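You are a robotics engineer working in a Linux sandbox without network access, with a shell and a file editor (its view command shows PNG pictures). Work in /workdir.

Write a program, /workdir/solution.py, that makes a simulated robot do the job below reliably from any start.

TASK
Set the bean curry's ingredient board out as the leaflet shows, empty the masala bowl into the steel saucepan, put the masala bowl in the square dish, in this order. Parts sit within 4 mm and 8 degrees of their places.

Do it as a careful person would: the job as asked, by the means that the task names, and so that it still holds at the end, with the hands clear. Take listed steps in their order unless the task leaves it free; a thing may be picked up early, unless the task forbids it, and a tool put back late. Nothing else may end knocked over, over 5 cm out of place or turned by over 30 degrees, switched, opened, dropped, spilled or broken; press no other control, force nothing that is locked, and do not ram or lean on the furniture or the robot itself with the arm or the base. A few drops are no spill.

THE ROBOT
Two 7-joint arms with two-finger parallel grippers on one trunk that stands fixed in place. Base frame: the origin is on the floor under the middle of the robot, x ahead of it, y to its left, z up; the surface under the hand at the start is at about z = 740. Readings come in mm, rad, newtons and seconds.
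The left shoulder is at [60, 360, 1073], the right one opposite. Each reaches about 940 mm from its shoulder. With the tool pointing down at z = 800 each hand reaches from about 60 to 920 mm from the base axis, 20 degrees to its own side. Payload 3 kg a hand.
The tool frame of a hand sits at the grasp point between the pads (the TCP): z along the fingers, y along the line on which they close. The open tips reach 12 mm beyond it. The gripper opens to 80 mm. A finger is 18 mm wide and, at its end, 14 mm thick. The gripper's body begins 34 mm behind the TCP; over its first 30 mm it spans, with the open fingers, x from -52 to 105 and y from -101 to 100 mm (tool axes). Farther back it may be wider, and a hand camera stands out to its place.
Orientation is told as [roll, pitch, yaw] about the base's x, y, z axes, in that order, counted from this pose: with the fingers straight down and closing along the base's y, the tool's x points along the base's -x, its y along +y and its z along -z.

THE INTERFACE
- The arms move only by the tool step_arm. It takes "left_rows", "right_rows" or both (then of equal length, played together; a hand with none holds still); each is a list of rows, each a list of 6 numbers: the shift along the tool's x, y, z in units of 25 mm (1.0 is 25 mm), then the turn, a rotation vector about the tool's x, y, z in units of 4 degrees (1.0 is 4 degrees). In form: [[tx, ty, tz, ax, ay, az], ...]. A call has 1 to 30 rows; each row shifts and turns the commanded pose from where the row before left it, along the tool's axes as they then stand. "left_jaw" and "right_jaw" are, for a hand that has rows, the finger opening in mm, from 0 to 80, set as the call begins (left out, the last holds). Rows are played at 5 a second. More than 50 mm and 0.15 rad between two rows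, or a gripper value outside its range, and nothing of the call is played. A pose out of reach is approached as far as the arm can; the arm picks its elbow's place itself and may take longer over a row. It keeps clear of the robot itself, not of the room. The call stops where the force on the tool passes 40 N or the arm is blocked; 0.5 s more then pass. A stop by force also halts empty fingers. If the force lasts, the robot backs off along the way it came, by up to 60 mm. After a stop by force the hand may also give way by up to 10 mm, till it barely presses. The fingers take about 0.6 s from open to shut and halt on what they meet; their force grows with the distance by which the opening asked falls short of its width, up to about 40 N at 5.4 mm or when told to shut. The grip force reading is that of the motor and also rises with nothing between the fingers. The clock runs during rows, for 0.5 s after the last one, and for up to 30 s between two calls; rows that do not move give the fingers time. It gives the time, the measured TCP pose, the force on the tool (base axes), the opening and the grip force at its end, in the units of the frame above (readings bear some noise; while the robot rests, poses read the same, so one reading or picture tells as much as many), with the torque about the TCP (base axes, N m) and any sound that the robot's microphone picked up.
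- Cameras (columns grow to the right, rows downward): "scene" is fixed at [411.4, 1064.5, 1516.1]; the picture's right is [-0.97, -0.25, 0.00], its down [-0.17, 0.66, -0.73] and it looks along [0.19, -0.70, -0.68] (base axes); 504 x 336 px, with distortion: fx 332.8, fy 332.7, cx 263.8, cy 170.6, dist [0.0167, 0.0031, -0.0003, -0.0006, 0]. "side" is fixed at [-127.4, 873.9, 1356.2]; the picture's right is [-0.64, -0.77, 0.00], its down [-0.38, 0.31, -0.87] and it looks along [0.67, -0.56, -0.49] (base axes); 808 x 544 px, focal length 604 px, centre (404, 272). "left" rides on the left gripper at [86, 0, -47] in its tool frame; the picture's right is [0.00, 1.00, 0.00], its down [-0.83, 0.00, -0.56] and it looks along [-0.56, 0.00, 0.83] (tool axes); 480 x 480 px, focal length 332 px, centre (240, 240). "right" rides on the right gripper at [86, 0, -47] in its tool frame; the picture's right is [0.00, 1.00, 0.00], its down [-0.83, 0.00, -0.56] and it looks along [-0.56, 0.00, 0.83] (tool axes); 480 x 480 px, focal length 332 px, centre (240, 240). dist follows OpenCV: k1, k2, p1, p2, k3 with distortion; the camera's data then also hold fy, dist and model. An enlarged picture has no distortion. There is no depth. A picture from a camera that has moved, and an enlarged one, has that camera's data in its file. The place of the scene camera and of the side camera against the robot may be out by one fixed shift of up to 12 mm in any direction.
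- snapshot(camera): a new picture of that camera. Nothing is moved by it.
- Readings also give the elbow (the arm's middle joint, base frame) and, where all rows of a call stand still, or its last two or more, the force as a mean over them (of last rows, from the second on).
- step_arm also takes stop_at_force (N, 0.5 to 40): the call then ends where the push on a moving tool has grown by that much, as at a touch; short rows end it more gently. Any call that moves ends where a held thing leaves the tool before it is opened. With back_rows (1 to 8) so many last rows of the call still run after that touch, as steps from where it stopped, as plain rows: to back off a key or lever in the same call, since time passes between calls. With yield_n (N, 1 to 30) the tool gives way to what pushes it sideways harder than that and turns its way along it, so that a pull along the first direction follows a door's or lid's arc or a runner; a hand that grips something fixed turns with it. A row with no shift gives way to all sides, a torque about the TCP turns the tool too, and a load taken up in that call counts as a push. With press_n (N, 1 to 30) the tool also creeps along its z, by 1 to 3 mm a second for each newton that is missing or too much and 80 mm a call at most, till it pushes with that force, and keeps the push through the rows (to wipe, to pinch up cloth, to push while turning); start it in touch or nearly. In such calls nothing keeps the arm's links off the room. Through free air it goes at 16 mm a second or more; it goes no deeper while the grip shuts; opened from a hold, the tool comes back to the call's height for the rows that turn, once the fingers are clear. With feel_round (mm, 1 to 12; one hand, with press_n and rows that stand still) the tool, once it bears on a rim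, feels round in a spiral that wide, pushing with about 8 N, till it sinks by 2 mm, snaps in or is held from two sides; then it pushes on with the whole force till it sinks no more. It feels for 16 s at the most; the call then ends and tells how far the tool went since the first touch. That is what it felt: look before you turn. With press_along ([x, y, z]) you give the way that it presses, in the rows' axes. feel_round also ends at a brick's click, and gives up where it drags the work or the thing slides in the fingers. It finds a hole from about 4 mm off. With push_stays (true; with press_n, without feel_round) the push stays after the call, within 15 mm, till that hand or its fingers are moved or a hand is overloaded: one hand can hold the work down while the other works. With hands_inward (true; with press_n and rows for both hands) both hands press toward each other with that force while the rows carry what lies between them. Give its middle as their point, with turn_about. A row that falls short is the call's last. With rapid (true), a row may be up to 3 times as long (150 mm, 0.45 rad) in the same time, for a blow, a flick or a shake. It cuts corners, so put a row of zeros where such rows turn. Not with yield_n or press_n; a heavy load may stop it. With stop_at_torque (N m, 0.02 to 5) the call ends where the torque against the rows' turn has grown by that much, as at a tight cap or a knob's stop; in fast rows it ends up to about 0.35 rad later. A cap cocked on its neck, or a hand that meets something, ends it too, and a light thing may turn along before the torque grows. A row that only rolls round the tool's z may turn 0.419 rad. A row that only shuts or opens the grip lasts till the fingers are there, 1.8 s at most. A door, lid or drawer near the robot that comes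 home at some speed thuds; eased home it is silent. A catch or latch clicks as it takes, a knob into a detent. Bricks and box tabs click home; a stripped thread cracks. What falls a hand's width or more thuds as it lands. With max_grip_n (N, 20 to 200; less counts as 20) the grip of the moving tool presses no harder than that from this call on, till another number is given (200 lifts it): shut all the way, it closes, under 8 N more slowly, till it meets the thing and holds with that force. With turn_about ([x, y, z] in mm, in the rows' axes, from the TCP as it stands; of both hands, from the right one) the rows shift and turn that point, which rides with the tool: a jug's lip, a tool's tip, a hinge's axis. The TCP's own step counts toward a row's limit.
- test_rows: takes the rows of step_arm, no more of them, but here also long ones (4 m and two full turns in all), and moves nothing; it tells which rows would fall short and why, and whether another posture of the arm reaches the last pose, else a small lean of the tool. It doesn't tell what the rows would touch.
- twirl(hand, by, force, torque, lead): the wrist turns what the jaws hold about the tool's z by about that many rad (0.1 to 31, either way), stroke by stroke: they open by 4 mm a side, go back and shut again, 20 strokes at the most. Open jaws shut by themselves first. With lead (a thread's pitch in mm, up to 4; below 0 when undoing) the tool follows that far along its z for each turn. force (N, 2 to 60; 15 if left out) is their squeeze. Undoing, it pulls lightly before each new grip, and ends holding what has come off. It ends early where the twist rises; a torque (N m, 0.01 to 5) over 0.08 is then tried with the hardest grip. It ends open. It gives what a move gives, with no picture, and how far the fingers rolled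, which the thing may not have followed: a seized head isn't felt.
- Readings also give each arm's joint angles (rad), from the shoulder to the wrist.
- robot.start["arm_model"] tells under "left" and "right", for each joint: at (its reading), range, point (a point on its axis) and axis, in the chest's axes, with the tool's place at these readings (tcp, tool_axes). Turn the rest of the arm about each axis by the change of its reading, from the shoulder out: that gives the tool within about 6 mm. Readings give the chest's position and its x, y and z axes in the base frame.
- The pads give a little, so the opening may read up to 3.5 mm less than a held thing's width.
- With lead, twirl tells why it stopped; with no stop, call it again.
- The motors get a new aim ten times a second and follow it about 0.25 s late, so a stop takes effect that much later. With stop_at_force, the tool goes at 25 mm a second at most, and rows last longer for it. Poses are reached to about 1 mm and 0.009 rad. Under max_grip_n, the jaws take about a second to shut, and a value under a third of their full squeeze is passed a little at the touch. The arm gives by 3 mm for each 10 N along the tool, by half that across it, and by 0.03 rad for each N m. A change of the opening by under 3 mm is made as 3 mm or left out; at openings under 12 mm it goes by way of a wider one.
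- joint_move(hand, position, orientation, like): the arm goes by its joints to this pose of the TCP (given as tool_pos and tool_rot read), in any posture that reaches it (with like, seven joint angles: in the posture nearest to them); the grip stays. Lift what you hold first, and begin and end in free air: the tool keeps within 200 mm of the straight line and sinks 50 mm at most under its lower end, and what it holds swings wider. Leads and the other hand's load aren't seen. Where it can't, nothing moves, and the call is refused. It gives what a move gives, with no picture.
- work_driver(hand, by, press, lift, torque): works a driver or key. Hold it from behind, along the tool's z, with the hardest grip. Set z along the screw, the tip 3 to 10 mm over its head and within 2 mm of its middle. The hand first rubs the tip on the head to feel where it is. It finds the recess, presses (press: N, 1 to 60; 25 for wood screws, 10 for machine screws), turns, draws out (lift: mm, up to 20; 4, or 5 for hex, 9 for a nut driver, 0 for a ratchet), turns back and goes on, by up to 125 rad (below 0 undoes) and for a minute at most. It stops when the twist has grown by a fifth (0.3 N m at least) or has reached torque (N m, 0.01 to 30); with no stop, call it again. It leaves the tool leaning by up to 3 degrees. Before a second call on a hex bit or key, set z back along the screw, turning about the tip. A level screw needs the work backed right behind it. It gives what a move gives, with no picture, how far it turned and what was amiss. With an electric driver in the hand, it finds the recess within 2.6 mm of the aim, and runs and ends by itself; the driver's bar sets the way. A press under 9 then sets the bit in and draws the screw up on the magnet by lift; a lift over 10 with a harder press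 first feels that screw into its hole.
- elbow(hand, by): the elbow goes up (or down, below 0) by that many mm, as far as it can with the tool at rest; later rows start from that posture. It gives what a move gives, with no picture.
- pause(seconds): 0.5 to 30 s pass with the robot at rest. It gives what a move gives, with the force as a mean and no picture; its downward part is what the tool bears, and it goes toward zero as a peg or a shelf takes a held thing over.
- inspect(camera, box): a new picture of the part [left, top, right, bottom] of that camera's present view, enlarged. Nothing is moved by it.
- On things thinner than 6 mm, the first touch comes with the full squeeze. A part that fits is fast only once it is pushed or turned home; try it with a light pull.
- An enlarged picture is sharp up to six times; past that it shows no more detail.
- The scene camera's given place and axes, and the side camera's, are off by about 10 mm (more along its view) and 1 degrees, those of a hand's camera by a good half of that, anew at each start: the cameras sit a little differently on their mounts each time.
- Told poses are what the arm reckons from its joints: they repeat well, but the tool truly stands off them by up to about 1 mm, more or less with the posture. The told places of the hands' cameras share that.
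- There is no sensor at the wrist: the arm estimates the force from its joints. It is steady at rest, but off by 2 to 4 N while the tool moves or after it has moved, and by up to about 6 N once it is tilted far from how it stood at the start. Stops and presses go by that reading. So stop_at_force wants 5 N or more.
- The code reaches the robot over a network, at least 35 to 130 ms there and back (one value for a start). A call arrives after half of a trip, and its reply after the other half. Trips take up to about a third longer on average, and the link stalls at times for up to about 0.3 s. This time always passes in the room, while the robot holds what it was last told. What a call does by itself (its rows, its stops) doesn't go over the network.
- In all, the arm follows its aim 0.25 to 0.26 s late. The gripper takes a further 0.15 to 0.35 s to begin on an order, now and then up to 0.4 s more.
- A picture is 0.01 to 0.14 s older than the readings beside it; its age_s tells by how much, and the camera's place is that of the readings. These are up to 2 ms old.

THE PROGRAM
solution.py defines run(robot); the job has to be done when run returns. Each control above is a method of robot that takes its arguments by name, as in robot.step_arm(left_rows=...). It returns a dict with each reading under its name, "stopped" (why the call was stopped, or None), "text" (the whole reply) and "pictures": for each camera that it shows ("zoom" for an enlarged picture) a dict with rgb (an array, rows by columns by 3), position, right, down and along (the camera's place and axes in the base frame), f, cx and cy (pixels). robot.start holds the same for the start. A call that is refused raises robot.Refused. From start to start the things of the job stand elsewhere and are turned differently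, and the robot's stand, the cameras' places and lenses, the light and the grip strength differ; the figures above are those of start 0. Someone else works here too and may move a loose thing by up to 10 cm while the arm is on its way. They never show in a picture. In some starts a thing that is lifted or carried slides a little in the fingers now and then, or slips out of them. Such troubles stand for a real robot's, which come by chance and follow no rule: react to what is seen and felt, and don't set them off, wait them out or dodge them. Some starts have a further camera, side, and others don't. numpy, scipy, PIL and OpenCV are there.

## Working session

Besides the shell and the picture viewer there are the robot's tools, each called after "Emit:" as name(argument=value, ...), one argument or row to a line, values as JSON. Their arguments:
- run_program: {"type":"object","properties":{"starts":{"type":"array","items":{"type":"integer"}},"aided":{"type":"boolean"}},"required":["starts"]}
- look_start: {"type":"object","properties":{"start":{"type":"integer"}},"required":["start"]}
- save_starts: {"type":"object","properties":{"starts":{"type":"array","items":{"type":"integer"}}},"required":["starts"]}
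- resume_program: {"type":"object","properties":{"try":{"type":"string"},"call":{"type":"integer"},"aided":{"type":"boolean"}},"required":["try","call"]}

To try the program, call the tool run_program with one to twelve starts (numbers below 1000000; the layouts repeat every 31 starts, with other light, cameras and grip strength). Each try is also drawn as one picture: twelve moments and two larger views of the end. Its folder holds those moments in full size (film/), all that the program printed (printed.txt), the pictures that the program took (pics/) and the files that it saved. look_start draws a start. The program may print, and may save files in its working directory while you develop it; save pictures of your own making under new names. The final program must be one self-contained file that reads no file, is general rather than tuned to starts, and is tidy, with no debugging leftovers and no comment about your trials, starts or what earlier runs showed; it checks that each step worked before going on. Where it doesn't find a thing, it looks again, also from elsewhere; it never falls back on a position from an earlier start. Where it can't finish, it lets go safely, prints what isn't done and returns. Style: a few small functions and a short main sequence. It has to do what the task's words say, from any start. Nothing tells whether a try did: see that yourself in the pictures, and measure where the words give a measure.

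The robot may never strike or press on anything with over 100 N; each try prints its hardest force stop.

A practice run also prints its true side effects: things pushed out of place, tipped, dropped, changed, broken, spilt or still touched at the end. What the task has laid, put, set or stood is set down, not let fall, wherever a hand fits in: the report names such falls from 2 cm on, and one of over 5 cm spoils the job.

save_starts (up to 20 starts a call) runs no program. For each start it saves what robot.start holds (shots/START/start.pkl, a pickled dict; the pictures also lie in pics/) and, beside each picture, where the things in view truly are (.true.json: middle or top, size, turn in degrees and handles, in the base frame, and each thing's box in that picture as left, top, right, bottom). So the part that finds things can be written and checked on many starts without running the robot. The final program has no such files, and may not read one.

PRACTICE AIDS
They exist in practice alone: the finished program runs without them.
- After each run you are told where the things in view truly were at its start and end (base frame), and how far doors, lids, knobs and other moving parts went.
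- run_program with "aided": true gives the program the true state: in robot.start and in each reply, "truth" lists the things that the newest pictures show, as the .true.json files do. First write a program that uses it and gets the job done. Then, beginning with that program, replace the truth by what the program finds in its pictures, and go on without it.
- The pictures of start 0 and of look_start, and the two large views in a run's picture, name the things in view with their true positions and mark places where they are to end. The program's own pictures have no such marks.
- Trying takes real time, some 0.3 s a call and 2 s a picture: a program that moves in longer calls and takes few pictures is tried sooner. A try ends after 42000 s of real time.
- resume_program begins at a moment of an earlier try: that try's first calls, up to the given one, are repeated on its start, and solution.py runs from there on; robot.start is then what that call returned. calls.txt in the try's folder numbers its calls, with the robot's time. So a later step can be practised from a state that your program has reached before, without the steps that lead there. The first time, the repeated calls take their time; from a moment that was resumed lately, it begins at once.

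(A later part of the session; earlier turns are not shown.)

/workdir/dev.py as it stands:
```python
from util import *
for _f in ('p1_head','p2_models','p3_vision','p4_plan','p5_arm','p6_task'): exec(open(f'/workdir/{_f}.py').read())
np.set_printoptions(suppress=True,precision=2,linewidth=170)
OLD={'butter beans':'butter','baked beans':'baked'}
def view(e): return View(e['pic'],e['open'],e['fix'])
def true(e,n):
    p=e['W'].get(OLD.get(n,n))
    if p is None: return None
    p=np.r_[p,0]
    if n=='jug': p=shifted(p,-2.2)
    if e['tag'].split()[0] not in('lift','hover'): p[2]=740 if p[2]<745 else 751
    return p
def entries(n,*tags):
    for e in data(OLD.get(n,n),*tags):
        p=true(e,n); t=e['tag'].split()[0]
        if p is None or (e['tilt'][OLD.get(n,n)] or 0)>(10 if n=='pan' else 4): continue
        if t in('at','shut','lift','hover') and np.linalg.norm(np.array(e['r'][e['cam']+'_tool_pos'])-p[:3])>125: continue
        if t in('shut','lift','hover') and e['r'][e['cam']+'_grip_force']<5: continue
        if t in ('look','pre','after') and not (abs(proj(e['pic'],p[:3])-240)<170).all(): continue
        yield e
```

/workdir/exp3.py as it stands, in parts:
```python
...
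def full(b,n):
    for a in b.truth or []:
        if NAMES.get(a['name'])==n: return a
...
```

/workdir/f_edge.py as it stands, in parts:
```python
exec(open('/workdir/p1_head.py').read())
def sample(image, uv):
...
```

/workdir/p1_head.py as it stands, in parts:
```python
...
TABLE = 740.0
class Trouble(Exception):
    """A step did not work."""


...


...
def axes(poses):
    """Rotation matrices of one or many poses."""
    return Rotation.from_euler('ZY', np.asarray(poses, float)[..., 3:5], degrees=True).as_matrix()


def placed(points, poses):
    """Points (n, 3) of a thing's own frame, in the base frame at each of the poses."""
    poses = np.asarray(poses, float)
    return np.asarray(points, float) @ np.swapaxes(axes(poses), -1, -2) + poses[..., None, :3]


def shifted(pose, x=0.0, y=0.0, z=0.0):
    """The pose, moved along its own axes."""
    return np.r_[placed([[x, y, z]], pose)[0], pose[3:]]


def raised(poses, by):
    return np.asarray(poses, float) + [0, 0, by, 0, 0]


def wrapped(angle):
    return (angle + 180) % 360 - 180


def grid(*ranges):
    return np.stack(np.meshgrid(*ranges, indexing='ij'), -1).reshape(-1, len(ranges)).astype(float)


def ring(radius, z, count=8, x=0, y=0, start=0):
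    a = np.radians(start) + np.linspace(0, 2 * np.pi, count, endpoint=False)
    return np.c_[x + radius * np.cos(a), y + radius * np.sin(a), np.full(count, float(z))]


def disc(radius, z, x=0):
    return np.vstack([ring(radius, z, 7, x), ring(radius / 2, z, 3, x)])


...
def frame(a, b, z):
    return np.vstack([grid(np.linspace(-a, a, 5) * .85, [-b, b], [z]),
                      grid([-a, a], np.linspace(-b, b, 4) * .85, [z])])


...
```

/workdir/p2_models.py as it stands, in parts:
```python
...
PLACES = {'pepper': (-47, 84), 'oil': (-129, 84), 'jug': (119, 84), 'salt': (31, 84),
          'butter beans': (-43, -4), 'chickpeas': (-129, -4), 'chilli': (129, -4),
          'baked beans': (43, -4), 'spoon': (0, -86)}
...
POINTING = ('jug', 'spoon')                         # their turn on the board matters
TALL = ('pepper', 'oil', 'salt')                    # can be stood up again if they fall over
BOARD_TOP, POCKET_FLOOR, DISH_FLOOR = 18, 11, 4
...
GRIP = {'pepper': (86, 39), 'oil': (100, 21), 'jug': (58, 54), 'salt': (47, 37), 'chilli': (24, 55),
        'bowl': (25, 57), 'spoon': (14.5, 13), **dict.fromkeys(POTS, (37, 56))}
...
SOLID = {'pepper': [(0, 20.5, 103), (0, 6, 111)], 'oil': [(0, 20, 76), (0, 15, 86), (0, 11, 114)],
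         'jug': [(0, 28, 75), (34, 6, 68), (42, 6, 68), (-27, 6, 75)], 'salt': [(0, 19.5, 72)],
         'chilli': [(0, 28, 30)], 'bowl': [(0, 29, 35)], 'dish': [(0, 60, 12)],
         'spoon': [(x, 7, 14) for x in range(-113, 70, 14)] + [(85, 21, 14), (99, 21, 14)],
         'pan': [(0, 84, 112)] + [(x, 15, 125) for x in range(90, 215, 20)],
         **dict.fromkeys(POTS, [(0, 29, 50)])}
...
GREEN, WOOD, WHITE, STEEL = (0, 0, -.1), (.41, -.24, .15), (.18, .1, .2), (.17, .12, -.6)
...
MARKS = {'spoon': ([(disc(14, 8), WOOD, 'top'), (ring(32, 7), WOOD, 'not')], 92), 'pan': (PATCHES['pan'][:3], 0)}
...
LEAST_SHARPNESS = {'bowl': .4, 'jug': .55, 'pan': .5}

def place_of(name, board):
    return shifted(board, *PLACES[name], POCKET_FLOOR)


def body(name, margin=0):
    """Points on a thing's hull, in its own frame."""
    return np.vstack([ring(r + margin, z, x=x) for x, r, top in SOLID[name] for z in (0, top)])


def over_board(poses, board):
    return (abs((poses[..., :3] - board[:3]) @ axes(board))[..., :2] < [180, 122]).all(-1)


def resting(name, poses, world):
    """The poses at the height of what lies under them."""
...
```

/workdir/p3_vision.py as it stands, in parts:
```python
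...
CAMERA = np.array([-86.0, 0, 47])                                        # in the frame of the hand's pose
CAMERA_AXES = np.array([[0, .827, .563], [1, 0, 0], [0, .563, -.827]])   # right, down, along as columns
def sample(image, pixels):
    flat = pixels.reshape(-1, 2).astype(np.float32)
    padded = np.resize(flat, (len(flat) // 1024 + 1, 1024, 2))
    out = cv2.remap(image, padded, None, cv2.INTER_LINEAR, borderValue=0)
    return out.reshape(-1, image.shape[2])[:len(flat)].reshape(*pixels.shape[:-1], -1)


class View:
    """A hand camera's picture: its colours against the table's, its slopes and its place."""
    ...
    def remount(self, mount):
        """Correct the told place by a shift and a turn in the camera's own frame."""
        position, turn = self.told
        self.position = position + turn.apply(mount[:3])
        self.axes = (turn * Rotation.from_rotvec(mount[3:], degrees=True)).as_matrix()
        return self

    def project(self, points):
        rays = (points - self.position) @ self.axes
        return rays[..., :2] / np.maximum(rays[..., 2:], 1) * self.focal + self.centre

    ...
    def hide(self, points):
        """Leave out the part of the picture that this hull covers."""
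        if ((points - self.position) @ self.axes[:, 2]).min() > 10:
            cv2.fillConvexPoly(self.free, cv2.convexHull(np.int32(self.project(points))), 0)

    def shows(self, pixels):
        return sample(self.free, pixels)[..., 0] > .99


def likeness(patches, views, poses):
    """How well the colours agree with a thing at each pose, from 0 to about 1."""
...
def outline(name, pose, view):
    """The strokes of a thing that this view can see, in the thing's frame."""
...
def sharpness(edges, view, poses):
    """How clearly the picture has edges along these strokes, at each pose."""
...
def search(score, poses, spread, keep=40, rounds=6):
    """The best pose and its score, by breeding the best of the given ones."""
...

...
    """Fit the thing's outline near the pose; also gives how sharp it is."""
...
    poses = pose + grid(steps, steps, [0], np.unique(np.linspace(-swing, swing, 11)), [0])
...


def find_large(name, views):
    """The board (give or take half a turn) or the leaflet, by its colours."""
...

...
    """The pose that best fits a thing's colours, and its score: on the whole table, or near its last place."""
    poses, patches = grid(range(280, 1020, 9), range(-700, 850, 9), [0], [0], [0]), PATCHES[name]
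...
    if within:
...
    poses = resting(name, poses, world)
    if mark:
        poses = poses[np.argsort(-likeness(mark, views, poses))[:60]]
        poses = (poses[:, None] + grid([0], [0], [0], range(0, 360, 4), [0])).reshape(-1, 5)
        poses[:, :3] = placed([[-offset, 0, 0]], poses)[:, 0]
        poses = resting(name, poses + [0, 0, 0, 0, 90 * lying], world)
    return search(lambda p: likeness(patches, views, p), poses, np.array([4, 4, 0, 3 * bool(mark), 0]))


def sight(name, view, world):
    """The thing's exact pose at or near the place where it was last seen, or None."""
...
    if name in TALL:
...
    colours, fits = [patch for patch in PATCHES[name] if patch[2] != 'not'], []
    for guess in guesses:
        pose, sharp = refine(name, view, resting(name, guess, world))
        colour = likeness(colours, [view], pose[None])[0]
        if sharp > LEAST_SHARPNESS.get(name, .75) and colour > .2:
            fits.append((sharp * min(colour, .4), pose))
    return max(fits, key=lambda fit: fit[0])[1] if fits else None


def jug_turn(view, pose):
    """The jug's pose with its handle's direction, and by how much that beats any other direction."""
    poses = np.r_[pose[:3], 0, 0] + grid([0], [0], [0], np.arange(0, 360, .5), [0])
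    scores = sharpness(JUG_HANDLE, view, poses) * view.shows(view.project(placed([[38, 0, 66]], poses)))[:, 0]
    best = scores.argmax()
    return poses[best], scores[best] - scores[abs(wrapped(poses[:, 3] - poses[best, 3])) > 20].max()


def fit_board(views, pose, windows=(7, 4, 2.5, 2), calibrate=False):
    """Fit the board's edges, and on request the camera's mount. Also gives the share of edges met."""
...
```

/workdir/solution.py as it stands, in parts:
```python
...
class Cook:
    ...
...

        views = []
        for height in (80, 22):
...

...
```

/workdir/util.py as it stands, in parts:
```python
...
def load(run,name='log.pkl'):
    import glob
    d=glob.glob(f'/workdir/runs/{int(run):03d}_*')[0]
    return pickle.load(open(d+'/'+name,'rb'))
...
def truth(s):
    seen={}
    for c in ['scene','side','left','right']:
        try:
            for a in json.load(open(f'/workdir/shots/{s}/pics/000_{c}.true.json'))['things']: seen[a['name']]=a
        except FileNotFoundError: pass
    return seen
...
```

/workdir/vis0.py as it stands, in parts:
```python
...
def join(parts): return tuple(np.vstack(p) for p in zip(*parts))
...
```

```bash
cd /workdir; python3 - <<'E'
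s=open('p3_vision.py').read()
s=s.replace('''def refine(name, view, pose, reach=7):
    """Fit the thing's outline near the pose; also gives how sharp it is."""
    edges, steps = outline(name, pose, view), np.linspace(-reach, reach, 13)
    swing = 12 if pose[4] else {'spoon': 3, 'dish': 45}.get(name, 0)
    poses = pose + grid(steps, steps, [0], np.unique(np.linspace(-swing, swing, 11)), [0])
    return search(lambda p: sharpness(edges, view, p), poses, np.array([reach, reach, 0, swing, 0]) / 9, 12, 5)
''','''def refine(name, view, pose):
    """Fit the thing's outline near the pose; also gives how sharp it is."""
    reach, swing = (10, 12) if pose[4] else LEEWAY.get(name, (7, 0))
    edges, steps = outline(name, pose, view), np.arange(-reach, reach + .1, 1.25)
    poses = pose + grid(steps, steps, [0], np.unique(np.linspace(-swing, swing, 11)), [0])
    return search(lambda p: sharpness(edges, view, p), poses, np.array([.8, .8, 0, swing / 9, 0]), 12, 5)
''')
s=s.replace("def find(name, views, world, near=None, lying=False):","def find(name, views, world, within=None, lying=False):")
s=s.replace("on the whole table, or near a place.","on the whole table, or near its last place.")
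s=s.replace('''    if near is not None:
        poses = poses[np.linalg.norm((poses - near)[:, :2], axis=1) < 130 + 92 * (name == 'spoon')]
    poses = resting(name, poses, world)
    mark, offset = MARKS.get(name, (None, 0)) if not lying else ([(disc(12, 36), patches[0][1], 'top')], 28)
''','''    mark, offset = ([(disc(12, 36), patches[0][1], 'top')], 28) if lying else MARKS.get(name, (None, 0))
    if within:
        poses = poses[np.linalg.norm((poses - world[name])[:, :2], axis=1) < within + offset]
    poses = resting(name, poses, world)
''')
s=s.replace('''    guesses = [world[name], find(name, [view], world, world[name])[0]]
    if name in TALL:
        guesses.append(find(name, [view], world, world[name], lying=True)[0])
''','''    guesses = [world[name]] + [find(name, [view], world, within)[0] for within in (25, 130)]
    if name in TALL:
        guesses.append(find(name, [view], world, 130, lying=True)[0])
''')
open('p3_vision.py','w').write(s)
s=open('p2_models.py').read()
s=s.replace("LEAST_SHARPNESS =","LEEWAY = {'spoon': (10, 3), 'dish': (14, 45), 'pan': (22, 0)}      # shift and turn that colours leave open\nLEAST_SHARPNESS =")
open('p2_models.py','w').write(s)
E
cat > p4_plan.py <<'E'

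# ---------------------------------------------------------------- planning

SHOULDER = {'left': np.array([60.0, 360, 1073]), 'right': np.array([60.0, -360, 1073])}
WRIST_MIDDLE = {'left': -45, 'right': 45}            # middle of the wrist's turn, against the arm's heading
LEANS = (0, -10, 10, -20, 20, -28, 28, -36, 36, -45, 45)
POURING_LEANS = (-36, -28)                           # the hand leans back, so it need not turn far to pour
FINGER_POINTS = 36


def hand_points(opening):
    """Points on the hand's hull in the frame of its pose (z up the hand), the fingers first."""
    fingers = [(x, side * (opening / 2 + y), z) for side in (-1, 1) for x in (-9, 0, 9)
               for y, z in ((0, -12), (14, -12), (0, 6), (14, 6), (20, 15), (26, 24))]
    palm = [(x, y, z) for y in np.linspace(-102, 102, 17)
            for x, z in ((0, 34), (-19, 34), (19, 34), (-25, 62), (25, 62), (-30, 100), (30, 100))]
    mounts = [(x, y, z) for y in (-14, 0, 14)
              for x, z in ((52, 45), (35, 45), (52, 83), (-94, 50), (-108, 72), (-72, 62), (-50, 80))]
    return np.vstack([fingers, palm, mounts, ring(48, 110, 12), ring(55, 160, 12), ring(70, 210, 12)])


def gap(points, world):
    """Distance of points (..., 3) from the nearest thing; room above a thing counts extra."""
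    least = np.full(points.shape[:-1], 1e3)
    for name, pose in world.items():
        x, y, z = np.moveaxis((points - pose[:3]) @ axes(pose), -1, 0)
        if name == 'board':
            parts = [(abs(x) - 180, abs(y) - 122, 3 * (z - BOARD_TOP))]
        elif name == 'leaflet':
            parts = [(abs(x) - 215, z - 268, .57 * z - .82 * y - 4)]
        else:
            parts = [(np.hypot(x - at, y) - radius, 2 * (z - top), -z) for at, radius, top in SOLID[name]]
        for a, b, c in parts:
            least = np.minimum(least, np.maximum(np.maximum(a, b), c))
    return least


def without(world, name):
    return {other: pose for other, pose in world.items() if other != name}


def unwound(hand, poses):
    """The poses, with the yaw counted as the wrist can take it."""
    poses = np.array(poses, float)
    out = poses[..., :2] - SHOULDER[hand][:2]
    middle = np.degrees(np.arctan2(out[..., 1], out[..., 0])) + WRIST_MIDDLE[hand]
    poses[..., 3] = middle + wrapped(poses[..., 3] - middle)
    return poses


def stretch(hand, poses):
    """Distance from shoulder to wrist, and how far the wrist is turned from its middle."""
    x, y, z = np.moveaxis(axes(poses), -1, 0)
    arm = poses[:, :3] + 207 * z - SHOULDER[hand]
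    out = arm - z * (arm * z).sum(1, keepdims=True)
    out /= np.linalg.norm(out, axis=1, keepdims=True)
    roll = np.degrees(np.arctan2(-(out * y).sum(1), (out * x).sum(1)))
    return np.linalg.norm(arm - 88 * out, axis=1), abs(wrapped(roll - WRIST_MIDDLE[hand]))


def strain(hand, poses):
    """A cost for awkward poses; infinite for those out of reach."""
    span, roll = stretch(hand, poses)
    cost = np.maximum(span - 640, 0) / 8 + np.maximum(320 - span, 0) / 10 + np.maximum(roll - 110, 0) / 8
    return np.where((span > 710) | (span < 255) | (roll > 150), np.inf, cost)


def within_reach(hand, poses):
    """The poses, drawn toward the shoulder or away from it as far as the arm needs."""
    poses = np.array(poses, float)
    for _ in range(3):
        span, out = stretch(hand, poses)[0], poses[:, :2] - SHOULDER[hand][:2]
        poses[:, :2] += out * ((np.clip(span, 260, 705) - span) / np.linalg.norm(out, axis=1))[:, None]
    return poses


def line(start, end, step=30, turn=7):
    """Poses from start (left out) to end, at most a step and a turn apart."""
    change = np.asarray(end) - start
    count = int(np.ceil(max(1, np.linalg.norm(change[:3]) / step, np.linalg.norm(change[3:]) / turn)))
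    return np.linspace(start, end, count + 1)[1:]


def route(hand, start, end, hull, world):
    """Up, across at the lowest height that clears everything, and down."""
    for z in np.arange(max(start[2], end[2]), 1250, 10):
        over = [raised(pose, z - pose[2]) for pose in (start, end)]
        across = within_reach(hand, np.vstack([over[0], line(*over, 20, 6)]))
        points = placed(hull, across)
        if gap(points, world).min() > 24 and points[..., 2].min() > TABLE + 20:
            break
    corners = np.vstack([start, across, end])
    return np.vstack([line(a, b) for a, b in zip(corners, corners[1:])])


def look_pose(hand, target, world, distance, yaw, lean, yaw_weight=1 / 60):
    """A free pose with the camera on the target, near this yaw and lean; and its cost."""
    poses = grid([0], [0], [0], range(0, 360, 15), (34, 25, 15, 5, -5, -15))
    poses[:, :3] = target - placed([CAMERA + distance * CAMERA_AXES[:, 2]], poses)[:, 0]
    poses = unwound(hand, poses)
    cost = strain(hand, poses) + abs(poses[:, 4] - lean) / 6 + abs(poses[:, 3] - yaw) * yaw_weight
    cost[gap(placed(hand_points(80), poses), world).min(1) < 20] = np.inf
    return poses[cost.argmin()], cost.min()


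def holding(pose, holds):
    """The hand's poses for a thing at this pose; a hold is the hand's pose in the thing's frame."""
    holds = np.asarray(holds, float)
    lean = holds[..., 4:] + pose[4] * np.cos(np.radians(holds[..., 3:4]))
    return np.concatenate([pose[:3] + holds[..., :3] @ axes(pose).T, pose[3] + holds[..., 3:4], lean], -1)


def hold_of(pose, hand_pose):
    turn = hand_pose[3] - pose[3]
    return np.r_[(hand_pose[:3] - pose[:3]) @ axes(pose), turn, hand_pose[4] - pose[4] * np.cos(np.radians(turn))]


def all_holds(name, leans):
    """Ways to hold a thing, as an array (leans, ways, 5); the finger tips stay above its foot."""
    spots = (range(-90, 51, 10), (0, 180)) if name == 'spoon' else ([0], range(0, 360, 10))
    holds = np.array([grid(spots[0], [0], [GRIP[name][0]], spots[1], [lean]) for lean in leans])
    lean = np.radians(abs(holds[..., 4]))
    holds[..., 2] = np.maximum(holds[..., 2], 12 * np.cos(lean) + 9 * np.sin(lean) + 2.5)
    return holds


def grasp_level(name, pose, world):
    """The fingers don't fit into the spoon's slot: there it is held as if it lay on the board."""
    sunk = name == 'spoon' and over_board(pose, world['board'])
    return raised(pose, TABLE + BOARD_TOP - pose[2]) if sunk else pose


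def hold_costs(name, pose, holds, world, spare):
    """For each hand, the cost of each hold on the thing at this pose, with that much room at each finger."""
    poses = holding(grasp_level(name, pose, world), holds).reshape(-1, 5)
    points = placed(hand_points(GRIP[name][1] + 2 * spare), poses)
    room = np.minimum(gap(points, without(world, name)).min(1), points[:, FINGER_POINTS:, 2].min(1) - TABLE - 3)
    own = gap(placed(hand_points(GRIP[name][1] + 16), poses), {name: pose}).min(1)
    cost = np.maximum(16 - room, 0) ** 2 / 8 + abs(poses[:, 4]) / 8
    cost[(room < 4) | (own < 4) | (abs(poses[:, 4]) > 50)] = np.inf
    if name == 'spoon':
        cost += abs(holds[..., 0].ravel() - 20) / 15
    if pose[4]:
        cost[holds[..., 3].ravel() % 180 > 0] = np.inf
    return {hand: (cost + np.maximum(strain(hand, poses), strain(hand, raised(poses, 130)))).reshape(holds.shape[:2])
            for hand in SHOULDER}


def plan_move(name, start, goal, world, hand_cost, leans=LEANS):
    """The cheapest (cost, hand, hold, spin) from start to goal; a round thing may arrive spun."""
    holds, plans = all_holds(name, leans), []
    picks, puts = hold_costs(name, start, holds, world, 8), hold_costs(name, goal, holds, world, 4.5)
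    for hand in SHOULDER:
        for ways, pick, put in zip(holds, picks[hand], puts[hand]):
            i, j = 2 * [(pick + put).argmin()] if name in POINTING else (pick.argmin(), put.argmin())
            plans.append((pick[i] + put[j] + hand_cost[hand], hand, ways[i], ways[j, 3] - ways[i, 3]))
    return min(plans, key=lambda plan: plan[0])


def free_spots(name, views, world):
    """Upright poses on bare table with room all round, the nearest first."""
    turns = world['board'][3] + np.arange(0, 360, 90) if name in POINTING else [world[name][3]]
    poses = grid(range(360, 880, 40), range(-500, 700, 40), [TABLE], turns, [0])
    margin = body(name, 22)
    bare = likeness([(margin * [1, 1, 0], GREEN, 'top')], views, poses) > .7
    poses = poses[bare & (gap(placed(margin, poses), without(world, name)).min(1) > 10)]
    return poses[np.argsort(np.linalg.norm((poses - world[name])[:, :2], axis=1))]


def plan_detour(name, goal, views, world, hand_cost, leans=LEANS):
    """A free spot from which the thing can go on to its goal, and the plan that takes it there."""
    options = []
    for spot in free_spots(name, views, world)[:80]:
        first = plan_move(name, world[name], spot, world, hand_cost)
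        if first[0] < np.inf:
            total = first[0] + plan_move(name, spot, goal, world, hand_cost, leans)[0]
            options += [(total, spot, first)] * bool(total < np.inf)
        if len(options) == 6:
            break
    if not options:
        raise Trouble(f'no way to bring the {name} to its place')
    return min(options, key=lambda option: option[0])[1:]


def plan_pour(hand, lean, hull, world):
    """The hand's poses over the pan, from a bowl tilted too little to pour to one well past level."""
    options = []
    for turn in range(95, 160, 10):
        for height in range(170, 215, 10):
            out = world['pan'][:2] - SHOULDER[hand][:2]
            yaw = np.degrees(np.arctan2(out[1], out[0])) + turn * np.sign(WRIST_MIDDLE[hand])
            start = shifted(np.r_[world['pan'][:3], yaw, 0], -15, 0, height) + [0, 0, 0, 0, lean + 45]
            sweep = np.vstack([start, line(start, start + [0, 0, 0, 0, 95], turn=3)])
            room, span = gap(placed(hull, sweep), world).min(), stretch(hand, sweep)[0].max()
            cost = abs(turn - 125) / 10 + height / 10 + max(30 - room, 0) / 3 + max(span - 680, 0) / 5
            options.append((cost + 100 * (room < 12) + 100 * (span > 712), sweep))
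    return min(options, key=lambda option: option[0])[1]

E
cat > p5_arm.py <<'E'

# ---------------------------------------------------------------- moving

PARK = {'left': np.array([400.0, 500, 1150, 0, 0]), 'right': np.array([400.0, -480, 1150, 0, 0])}
TOOL = np.array([-1, 1, -1])                         # the tool's axes against those of the hand's pose


class Arm:
    """One arm, moved by poses, with its camera."""

    def __init__(self, robot, hand):
        self.robot, self.hand, self.reply = robot, hand, robot.start
        self.mount, self.green, self.yaw = np.zeros(6), None, None

    def read(self, key):
        return self.reply[f'{self.hand}_{key}']

    def turn(self):
        return Rotation.from_euler('xyz', self.read('tool_rot')).as_matrix()

    def pose(self):
        turn = self.turn()
        yaw = np.degrees(np.arctan2(-turn[0, 1], turn[1, 1]))
        pose = unwound(self.hand, [*self.read('tool_pos'), yaw, np.degrees(np.arctan2(-turn[2, 0], turn[2, 2]))])
        if self.yaw is not None:
            pose[3] = self.yaw + wrapped(yaw - self.yaw)
        return pose

    def play(self, rows, jaw=None, **options):
        if jaw is not None:
            options[f'{self.hand}_jaw'] = float(np.clip(jaw, 0, 80))
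        self.reply = self.robot.step_arm(**{f'{self.hand}_rows': np.asarray(rows).tolist()}, **options)
        return self.reply['stopped']

    def follow(self, poses, jaw=None, **options):
        """Go through the poses; gives the reason if that was stopped."""
        places = np.vstack([self.read('tool_pos'), poses[:, :3]])
        turns = np.concatenate([self.turn()[None], axes(poses)]) * TOOL
        rows = np.c_[np.einsum('nij,ni->nj', turns[:-1], np.diff(places, axis=0)) / 25,
                     Rotation.from_matrix(np.swapaxes(turns[:-1], 1, 2) @ turns[1:]).as_rotvec(degrees=True) / 4]
        for i in range(0, len(rows), 30):
            stopped = self.play(rows[i:i + 30], jaw, **options)
            left = np.linalg.norm((poses - self.pose())[i:i + 30, :3], axis=1)
            self.yaw = poses[i + left.argmin() if stopped else i + len(left) - 1, 3]
            if stopped or left[-1] > 8:
                return stopped or 'out of reach'

    def move(self, poses, jaw=None, **options):
        stopped = self.follow(poses, jaw, **options)
        if stopped:
            raise Trouble(f'the {self.hand} arm did not get there ({stopped})')

    def rise(self, by, step=20):
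        pose = self.pose()
        return self.follow(within_reach(self.hand, line(pose, raised(pose, by), step))
                           if by > 100 else line(pose, raised(pose, by), step))

    def set_jaw(self, opening):
        if self.play(np.zeros((4, 6)), opening):
            self.play(np.zeros((4, 6)), opening)

    def press_down(self, **options):
        self.play(np.zeros((8, 6)), press_n=6, press_along=(-self.turn()[2] * TOOL).tolist(), **options)

    def rest(self, seconds=.5):
        self.reply = self.robot.pause(seconds=seconds)

    def look(self):
        self.rest()
        picture = self.robot.snapshot(camera=self.hand)['pictures'][self.hand]
        view = View(picture, self.read('opening'), self.mount, self.green)
        self.green = view.green
        return view

    def zoom(self, view, point, radius):
        """An enlarged picture of what lies round this point of the present view."""
        middle, half = view.project(point), view.focal * radius / np.linalg.norm(point - view.position)
        box = np.clip(np.r_[middle - half, middle + half], 0, len(view.free))
        picture = self.robot.inspect(camera=self.hand, box=box.tolist())['pictures']['zoom']
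        return View(picture, self.read('opening'), self.mount, self.green)

E
cat > p6_task.py <<'E'

# ---------------------------------------------------------------- the job

SURVEY = {'left': [(420, 170, 1150, 0, 0), (680, 200, 1130, 0, 12), (680, 520, 1130, 0, 12), (420, 560, 1150, 0, 0)],
          'right': [(420, -80, 1150, 0, 0), (680, -110, 1130, 0, 12), (680, -400, 1130, 0, 12),
                    (420, -400, 1150, 0, 0)]}
TRIES = 6


class Cook:
    """What is known of the table, and the steps of the job."""

    def __init__(self, robot):
        self.arms = {hand: Arm(robot, hand) for hand in SHOULDER}
        self.arm = self.arms['right']
        self.world, self.views = {}, {}
        self.seated, self.emptied = [], False
        self.load = self.hold = self.origin = None

    # Getting about

    def use(self, hand):
        if self.arm.hand != hand:
            self.travel(PARK[self.arm.hand], 80)
            self.arm = self.arms[hand]

    def hand_cost(self):
        return {hand: 3 * (hand != self.arm.hand) for hand in SHOULDER}

    def load_points(self, hand_pose):
        """The hull of what is carried, with the hand at this pose."""
        lean = np.r_[0, 0, 0, self.hold[3:]]
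        return placed((body(self.load) - self.hold[:3]) @ axes(lean), hand_pose)

    def hull(self):
        hand = hand_points(self.arm.read('opening') if self.load else 80)
        return np.vstack([hand, self.load_points(np.zeros(5))]) if self.load else hand

    def travel(self, pose, jaw=None):
        hand, world = self.arm.hand, without(self.world, self.load)
        self.arm.move(route(hand, self.arm.pose(), unwound(hand, pose), self.hull(), world), jaw)
        if self.load:
            self.check_grip()

    # Looking

    def survey(self):
        """Look over the whole table with both hands and find everything that is not yet set out."""
        for hand in ('left', 'right'):
            self.use(hand)
            self.views[hand] = []
            for pose in SURVEY[hand]:
                self.travel(pose, 80)
                self.views[hand].append(self.arm.look())
        if 'board' not in self.world:
            self.world['leaflet'] = find_large('leaflet', self.all_views())[0]
            self.calibrate()
        self.world['leaflet'] = find_large('leaflet', self.all_views())[0]
        for name in SOLID:
            if name not in self.seated:
                poses = [find(name, self.all_views(), self.world, lying=lying) for lying in {False, name in TALL}]
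                self.world[name] = max(poses, key=lambda found: found[1])[0]

    def all_views(self):
        return [view.remount(self.arms[hand].mount) for hand in self.views for view in self.views[hand]]

    def calibrate(self):
        """Measure the board, and by it how each hand's camera sits on its mount."""
        board = find_large('board', self.all_views())[0]
        for hand in ('right', 'left'):
            self.use(hand)
            out, views = board[:2] - SHOULDER[hand][:2], []
            target = np.r_[board[:2] - out * max(0, 1 - 620 / np.linalg.norm(out)), TABLE + BOARD_TOP]
            middle = np.degrees(np.arctan2(out[1], out[0])) + WRIST_MIDDLE[hand]
            for turn, distance, lean in ((-125, 340, 15), (-45, 280, -15), (35, 340, 34), (120, 320, 5)):
                yaw = middle + turn * np.sign(WRIST_MIDDLE[hand])
                self.travel(look_pose(hand, target, self.world, distance, yaw, lean, 1 / 8)[0])
                views.append(self.arm.look())
            fits = [fit_board(views, board + [0, 0, 0, flip, 0], (20, 12, 7, 4, 2.5, 2), True) for flip in (0, 180)]
            board, self.arm.mount, support = max(fits, key=lambda fit: fit[2])
            if support < .6:
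                raise Trouble('the board was not made out')
        self.world['board'] = board

    def measure_board(self, views):
        """Follow the board, which slides easily; gives whether its edges were found."""
        for view in views[-1:]:
            for name in self.world.keys() & SOLID.keys() - {self.load}:
                view.hide(placed(body(name, 2), self.world[name]))
            if self.load:
                view.hide(self.load_points(self.arm.pose()))
        board, _, support = fit_board(views, self.world['board'])
        if support > .5:
            self.move_board(board)
        return support > .5

    def move_board(self, board):
        self.world['board'] = board
        self.world.update({name: place_of(name, board) for name in self.seated})

    def find_board_again(self):
        """Look at the whole board from high up, after it was not where it had been."""
        old, views = self.world['board'], []
        for turn in (-50, 50):
            yaw = self.arm.pose()[3] + turn
            self.travel(look_pose(self.arm.hand, old[:3], self.world, 420, yaw, 15, 1 / 8)[0], 80)
            views.append(self.arm.look())
        guess = find_large('board', views)[0]
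        guess[3] = old[3] + wrapped(2 * (guess[3] - old[3])) / 2
        board, _, support = fit_board(views, guess, (20, 12, 7, 4, 2.5, 2))
        if support > .4:
            self.move_board(board)

    def look_at(self, name, lean, turn):
        """One close look from above; gives the thing's pose, or None."""
        target = shifted(self.world[name], z=90 if name == 'pan' else 30)
        looks = {hand: look_pose(hand, target, self.world, 240, arm.pose()[3] + turn, lean)
                 for hand, arm in self.arms.items()}
        self.use(min(looks, key=lambda hand: looks[hand][1] + self.hand_cost()[hand]))
        self.travel(looks[self.arm.hand][0], 80)
        view = self.arm.look()
        pose = sight(name, view, self.world)
        if pose is not None and name == 'jug':
            pose, margin = jug_turn(self.arm.zoom(view, shifted(pose, z=60), 65), pose)
            pose = pose if margin > .15 else None
        self.follow_neighbours(name, view)
        if pose is not None:
            self.world[name] = pose
            if over_board(pose, self.world['board']):
                self.measure_board([view])
            if np.linalg.norm(shifted(pose, z=30)[:2] - target[:2]) < 30:
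                return pose

    def follow_neighbours(self, name, view):
        """Note where other things in full view have gone, if they are no longer at their places."""
        for other in self.world.keys() & SOLID.keys() - {name, *self.seated}:
            if view.shows(view.project(placed(body(other), self.world[other]))).all():
                pose, score = find(other, [view], self.world, 130)
                if score > .4 and np.linalg.norm((pose - self.world[other])[:2]) > 25:
                    self.world[other] = pose

    def locate(self, name):
        """The thing's exact pose: look where it was, then from other sides, then over the whole table."""
        for _ in range(2):
            for lean, turn in ((34, 0), (25, 120), (15, -120)):
                pose = self.look_at(name, lean, turn)
                if pose is not None:
                    return pose
            self.survey()
        raise Trouble(f'the {name} was not found')

    def confirm(self, name):
        """Measure the thing once more from where the hand is; it must not have been moved."""
        view = self.arm.look()
        if self.load:
            view.hide(self.load_points(self.arm.pose()))
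        old, new = self.world[name], sight(name, view, self.world)
        if new is None or np.linalg.norm((new - old)[:2]) > LEEWAY.get(name, (7,))[0]:
            raise Trouble(f'the {name} is no longer where it was')
        self.world[name] = new if name == 'spoon' else np.r_[new[:3], old[3:]]

    # Handling

    def check_grip(self):
        if self.arm.read('grip_force') < 8 or abs(self.arm.read('opening') - GRIP[self.load][1]) > 5.5:
            raise Trouble(f'the {self.load} is not in the hand')

    def pick(self, name, hand, hold):
        def grasp():
            return unwound(hand, holding(grasp_level(name, self.world[name], self.world), hold))

        self.use(hand)
        self.travel(raised(grasp(), 70), GRIP[name][1] + 16)
        self.confirm(name)
        self.arm.move(line(self.arm.pose(), raised(grasp(), 55)))
        self.arm.move(line(self.arm.pose(), grasp()), stop_at_force=6)
        self.arm.set_jaw(GRIP[name][1] - 8)
        self.load, self.origin = name, self.world[name]
        self.hold = hold_of(self.origin, self.arm.pose())
        self.hold[1] = self.hold[1] if name == 'spoon' else self.hold[1]
        self.check_grip()
        self.arm.rise(35, 12)
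        self.arm.rest()
        self.check_grip()

    def hand_over(self, pose, height=0):
        return unwound(self.arm.hand, raised(holding(grasp_level(self.load, pose, self.world), self.hold), height))

    def lower(self, pose):
        """Lower the load to this pose by touch; gives how much too high it stays."""
        target = self.hand_over(pose)
        self.arm.move(line(self.arm.pose(), raised(target, 14), 10))
        self.arm.follow(line(self.arm.pose(), raised(target, 0 if self.load == 'spoon' else -5), 3), stop_at_force=5)
        self.check_grip()
        return self.arm.pose()[2] - target[2]

    def release(self, pose):
        self.arm.set_jaw(self.arm.read('opening') + 10)
        self.world[self.load], self.load = pose, None
        self.arm.rise(70)

    def set_down(self, pose):
        self.travel(self.hand_over(pose, 25))
        self.lower(pose)
        self.release(pose)

    def seat(self, spin):
        """Put the load into its pocket, easing it in if it lands on the rim."""
        def place():
            return place_of(self.load, self.world['board']) + [0, 0, 0, spin, 0]

        views = []
        for height in (SEEN_FROM, 22):
            self.travel(self.hand_over(place(), height))
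            views.append(self.arm.look())
            if not self.measure_board(views):
                raise BoardMoved('the board is no longer where it was')
        seat_level = self.hand_over(place())[2]
        if self.lower(place()) > 3.5 and self.load != 'spoon':
            self.arm.press_down()
            if self.arm.pose()[2] > seat_level + 3.5:
                self.arm.press_down(feel_round=4)
            if self.arm.pose()[2] > seat_level + 3.5:
                raise Trouble(f'the {self.load} did not go into its pocket')
        self.release(place())

    def let_go(self):
        """Put back what is held, or else open the hand, and get clear."""
        if self.load and self.arm.read('grip_force') > 8:
            try:
                self.arm.rise(20)
                back = resting(self.load, np.r_[self.origin[:4], 0], self.world)
                return self.set_down(back)
            except Trouble:
                pose = self.arm.pose()
                self.arm.follow(line(pose, raised(pose, TABLE - pose[2]), 5), stop_at_force=5)
        if self.load:
            self.world[self.load][:2] = self.load_points(self.arm.pose()).mean(0)[:2]
            self.arm.set_jaw(GRIP[self.load][1] + 16)
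            self.load = None
        self.arm.rise(70)

    def fetch(self, name, goal, leans=LEANS):
        """Take the thing so that it can go to the goal, by way of a free spot if need be; gives its spin."""
        for _ in range(3):
            pose = self.world[name]
            cost, hand, hold, spin = plan_move(name, pose, goal, self.world, self.hand_cost(), leans)
            if cost < np.inf and not pose[4] and not over_board(pose, self.world['board']):
                self.pick(name, hand, hold)
                return spin
            spot, (_, hand, hold, spin) = plan_detour(name, goal, self.all_views(), self.world, self.hand_cost(), leans)
            self.pick(name, hand, hold)
            self.origin = spot + [0, 0, 0, spin, 0]
            self.set_down(self.origin)
            self.locate(name)
        raise Trouble(f'the {name} could not be brought within reach')

    def pour(self):
        """Tip the bowl over the pan and shake it until it is seen to be empty."""
        arm = self.arm
        sweep = plan_pour(arm.hand, self.hold[4], self.hull(), without(self.world, 'bowl'))
        entry = within_reach(arm.hand, line(sweep[0] - [0, 0, 0, 0, 45], sweep[0], turn=5))
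        upright = within_reach(arm.hand, sweep[:1] - [0, 0, 0, 0, 45])
        self.travel(upright[0])
        arm.move(entry)
        try:
            self.confirm('pan')
            arm.move(sweep)
            for _ in range(3):
                arm.move(np.array([shifted(sweep[-1], 12 * way, 0, 8 * way) for way in [1, -1] * 5 + [0]]))
                self.check_grip()
                if not self.masala_left():
                    self.emptied = True
                    break
        finally:
            if arm.read('grip_force') > 8:
                arm.move(np.vstack([line(arm.pose(), sweep[0]), entry[::-1], upright]))
        if not self.emptied:
            raise Trouble('the masala sticks in the bowl')

    def masala_left(self):
        view = self.arm.look()
        inside = np.vstack([ring(21 + z / 5, z, 60) for z in range(4, 32, 2)])
        pixels = view.project(placed((inside - self.hold[:3]) @ axes(np.r_[0, 0, 0, self.hold[3:]]), self.arm.pose()))
        red, _, bright = sample(view.tint, pixels)[view.shows(pixels)].T
        return ((red > .33) & (bright < -.2)).mean() > .03

    # The steps

    def is_set(self, name):
        off = self.world[name] - place_of(name, self.world['board'])
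        return np.linalg.norm(off[:2]) < 3 and not off[4] and (name not in POINTING or abs(wrapped(off[3])) < 5)

    def set_out(self, name):
        self.locate(name)
        if not self.is_set(name):
            self.seat(self.fetch(name, place_of(name, self.world['board'])))
            self.locate(name)
        if not self.is_set(name):
            raise Trouble(f'the {name} is not at its place')
        self.seated.append(name)

    def empty_bowl_into_dish(self):
        for name in ('pan', 'dish', 'bowl'):
            self.locate(name)

        def place():
            return np.r_[self.world['dish'][:2], TABLE + DISH_FLOOR, yaw, 0]

        yaw = self.world['bowl'][3]
        spin = self.fetch('bowl', place(), POURING_LEANS)
        yaw += spin
        if not self.emptied:
            self.pour()
        self.travel(self.hand_over(place(), 75))
        self.confirm('dish')
        if abs(self.lower(place())) > 6:
            raise Trouble('the bowl did not come down on the dish')
        self.release(place())

    def persist(self, step, *args):
        """Try a step until it works, tidying up after each trouble."""
        for attempt in range(TRIES):
            try:
                return step(*args)
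            except Trouble as trouble:
                print(f'Trouble: {trouble}.')
                self.let_go()
                if attempt == TRIES - 1:
                    raise
                if isinstance(trouble, BoardMoved):
                    self.find_board_again()


def run(robot):
    cook = Cook(robot)
    steps = [('look over the table', cook.survey)]
    steps += [(f'set out the {name}', cook.set_out, name) for name in PLACES]
    steps += [('empty the masala bowl and put it in the dish', cook.empty_bowl_into_dish)]
    try:
        while steps:
            cook.persist(*steps[0][1:])
            steps.pop(0)
        cook.travel(PARK[cook.arm.hand], 80)
    except (Trouble, robot.Refused) as trouble:
        print(f'Stopped: {trouble}.')
    print('Not done: ' + ', '.join(step[0] for step in steps) if steps else 'Done.')
E
python3 - <<'E'
s=open('p1_head.py').read()
s=s.replace('''    """A step did not work."""
''','''    """A step did not work."""


class BoardMoved(Trouble):
    """The board has to be found again."""
''')
open('p1_head.py','w').write(s)
s=open('p6_task.py').read()
s=s.replace("(SEEN_FROM, 22)","(80, 22)").replace("        self.hold[1] = self.hold[1] if name == 'spoon' else self.hold[1]\n","")
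open('p6_task.py','w').write(s)
E
cat > p9_dev.py <<'E'


# ---- dev hooks
import pickle, sys, time, traceback
np.set_printoptions(suppress=True, precision=1, linewidth=200)
LOG = []; NOTES = open('notes.txt', 'w'); COOK = []
def note(*a): print(COOK[0].arm.reply['time'] if COOK else '', *a, file=NOTES, flush=True)
def hook(cls, name, show):
    f = getattr(cls, name) if cls else globals()[name]
    def g(*a, **k):
        try: r = f(*a, **k)
        except Trouble as t: note(name, 'TROUBLE', t); raise
        s = show(a, k, r)
        if s is not None: note(name, *s)
        return r
    setattr(cls, name, g) if cls else globals().__setitem__(name, g)
_vi = View.__init__
def vi(self, picture, opening, mount, green=None):
    _vi(self, picture, opening, mount, green); c = COOK[0]
    LOG.append(dict(tag=sys._getframe(2).f_code.co_name, pic={**picture, 'rgb': cv2.imencode('.jpg', picture['rgb'], [1, 97])[1]}, open=opening, fix=mount.copy(), green=green, t=c.arm.reply['time'],
                    hand=c.arm.hand, pose=c.arm.pose(), world={k: v.copy() for k, v in c.world.items()}, load=c.load, hold=c.hold, seated=list(c.seated)))
View.__init__ = vi
hook(Cook, '__init__', lambda a, k, r: COOK.append(a[0]))
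hook(None, 'sight', lambda a, k, r: (len(LOG) - 1, a[0], r, 'd', None if r is None else (r - a[2][a[0]])[:2]))
hook(None, 'jug_turn', lambda a, k, r: (r[0][3], round(r[1], 2)))
hook(None, 'fit_board', lambda a, k, r: (len(LOG) - 1, r[0][[0, 1, 3]], round(r[2], 2)))
hook(Cook, 'pick', lambda a, k, r: (*a[1:], a[0].hold, a[0].arm.read('opening'), a[0].arm.read('grip_force')))
hook(Cook, 'lower', lambda a, k, r: (round(r, 1),))
hook(Arm, 'press_down', lambda a, k, r: (k, a[0].pose(), str(a[0].reply['stopped'])[30:70]))
hook(Cook, 'is_set', lambda a, k, r: (a[1], (a[0].world[a[1]] - place_of(a[1], a[0].world['board']))[:4]) if over_board(a[0].world[a[1]], a[0].world['board']) else None)
hook(Cook, 'masala_left', lambda a, k, r: (len(LOG) - 1, r))
hook(None, 'plan_detour', lambda a, k, r: (a[0], r[0]))
hook(None, 'plan_pour', lambda a, k, r: (r[0],))
hook(Arm, 'follow', lambda a, k, r: (a[1][-1], a[0].pose(), r, [l for l in a[0].reply['text'].split('\n') if 'short' in l or 'sound' in l]) if (r and 'stop_at_force' not in k) or 'sound' in a[0].reply['text'] or 'short' in a[0].reply['text'] else None)
_run = run
def run(robot):
    try: _run(robot)
    finally: pickle.dump(LOG, open('log.pkl', 'wb'))
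E
cat > build.sh <<'E'
#!/bin/bash
# build.sh [dev] [extra file]
cd /workdir; cat p1_head.py p2_models.py p3_vision.py p4_plan.py p5_arm.py p6_task.py > solution.py
if [ "$1" = dev ]; then cat p9_dev.py $2 >> solution.py; fi
python3 -m py_compile solution.py && wc -l solution.py
E
chmod +x build.sh; ./build.sh dev; sed -i "s/('p1_head','p2_models','p3_vision')/('p1_head','p2_models','p3_vision','p4_plan','p5_arm','p6_task')/" dev.py
cat > t_plan2.py <<'E'
from dev import *
import time
N2={'butter':'butter beans','baked':'baked beans'}
P0={}; exec(open('plan0.py').read(),P0); LF=pickle.load(open('leaflets.pkl','rb'))
def layout(i):
    W={N2.get(k,k):np.r_[v,0] for k,v in P0['world_from_truth'](truth(i).values()).items()}; W['leaflet']=np.r_[np.ravel(LF[i] if not isinstance(LF[i],tuple) else LF[i][0])[:4],0]
    for k in W: W[k][2]=740
    return W
if __name__=='__main__':
  t=time.time()
  for i in range(31):
    W=layout(i); out=[]; h='left'
    for n in [*PLACES,'bowl']:
        if n not in W: out.append(n+' missing'); continue
        goal=place_of(n,W['board']) if n!='bowl' else np.r_[W['dish'][:2],744,0,0]
        c,h,hold,spin=plan_move(n,W[n],goal,W,{k:3*(k!=h) for k in SHOULDER},POURING_LEANS if n=='bowl' else LEANS)
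        if c>24: out.append(f'{n} {h[0]} {c:.0f}')
        W[n]=goal
    hull=np.vstack([hand_points(57),(body('bowl')-hold[:3])@axes(np.r_[0,0,0,hold[3:]])]); sw=plan_pour(h,hold[4],hull,without(W,'bowl'))
    print(i,out,h[0],hold[4],'pour z',sw[0,2],'turn',round(sw[0,3]-np.degrees(np.arctan2(*(W['pan'][:2]-SHOULDER[h][:2])[::-1]))),'room',gap(placed(hull,sw),without(W,'bowl')).min().round(),'span',stretch(h,sw)[0].max().round())
  print(time.time()-t)
E
OMP_NUM_THREADS=1 python3 t_plan2.py
```

```text
1074 solution.py
0 [] l -28.0 pour z 950.0 turn -155 room 25.0 span 708.0
1 ['bowl r 27'] r -28.0 pour z 950.0 turn 115 room 25.0 span 610.0
2 [] l -28.0 pour z 950.0 turn -135 room 25.0 span 685.0
3 [] l -28.0 pour z 950.0 turn -135 room 25.0 span 820.0
4 ['bowl l 26'] l -28.0 pour z 950.0 turn -135 room 25.0 span 772.0
5 ['jug l inf', 'bowl r 27'] r -28.0 pour z 950.0 turn 125 room 25.0 span 604.0
6 [] l -28.0 pour z 950.0 turn -135 room 25.0 span 742.0
7 ['bowl r 27'] r -28.0 pour z 950.0 turn 125 room 25.0 span 624.0
8 ['jug l inf', 'salt l inf', 'bowl r 27'] r -28.0 pour z 950.0 turn 125 room 25.0 span 680.0
9 [] l -28.0 pour z 950.0 turn -135 room 25.0 span 870.0
10 [] l -28.0 pour z 950.0 turn -135 room 25.0 span 763.0
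11 ['spoon l 32', 'bowl r 27'] r -28.0 pour z 950.0 turn 145 room 25.0 span 610.0
12 ['bowl r 27'] r -28.0 pour z 950.0 turn 125 room 25.0 span 674.0
13 ['spoon l 24'] l -28.0 pour z 950.0 turn -105 room 15.0 span 819.0
14 [] l -28.0 pour z 950.0 turn -135 room 25.0 span 853.0
15 ['bowl r 27'] r -28.0 pour z 950.0 turn 125 room 25.0 span 593.0
16 ['jug l 30', 'bowl r 27'] r -28.0 pour z 950.0 turn 125 room 25.0 span 618.0
17 ['spoon l 47', 'bowl r 27'] r -28.0 pour z 950.0 turn 125 room 25.0 span 609.0
18 ['spoon l 25'] l -28.0 pour z 950.0 turn -125 room 25.0 span 684.0
19 ['bowl r 27'] r -28.0 pour z 950.0 turn 125 room 25.0 span 461.0
20 ['bowl r 27'] r -28.0 pour z 950.0 turn 125 room 25.0 span 569.0
21 ['bowl r 27'] r -28.0 pour z 950.0 turn 125 room 25.0 span 497.0
22 ['bowl r 30'] r -28.0 pour z 950.0 turn 125 room 25.0 span 503.0
23 ['spoon l 29', 'bowl r 27'] r -28.0 pour z 950.0 turn 125 room 25.0 span 591.0
24 ['bowl l 26'] l -28.0 pour z 950.0 turn -135 room 25.0 span 852.0
25 ['bowl r 27'] r -28.0 pour z 950.0 turn 125 room 25.0 span 578.0
26 ['bowl r 27'] r -28.0 pour z 950.0 turn 125 room 25.0 span 528.0
27 [] l -28.0 pour z 950.0 turn -135 room 25.0 span 762.0
28 ['jug l inf', 'spoon l 24', 'bowl r 27'] r -28.0 pour z 950.0 turn 125 room 25.0 span 593.0
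29 ['spoon l 24', 'bowl r 27'] r -28.0 pour z 950.0 turn 125 room 25.0 span 567.0
30 [] l -28.0 pour z 950.0 turn -135 room 25.0 span 709.0
44.049657344818115
```

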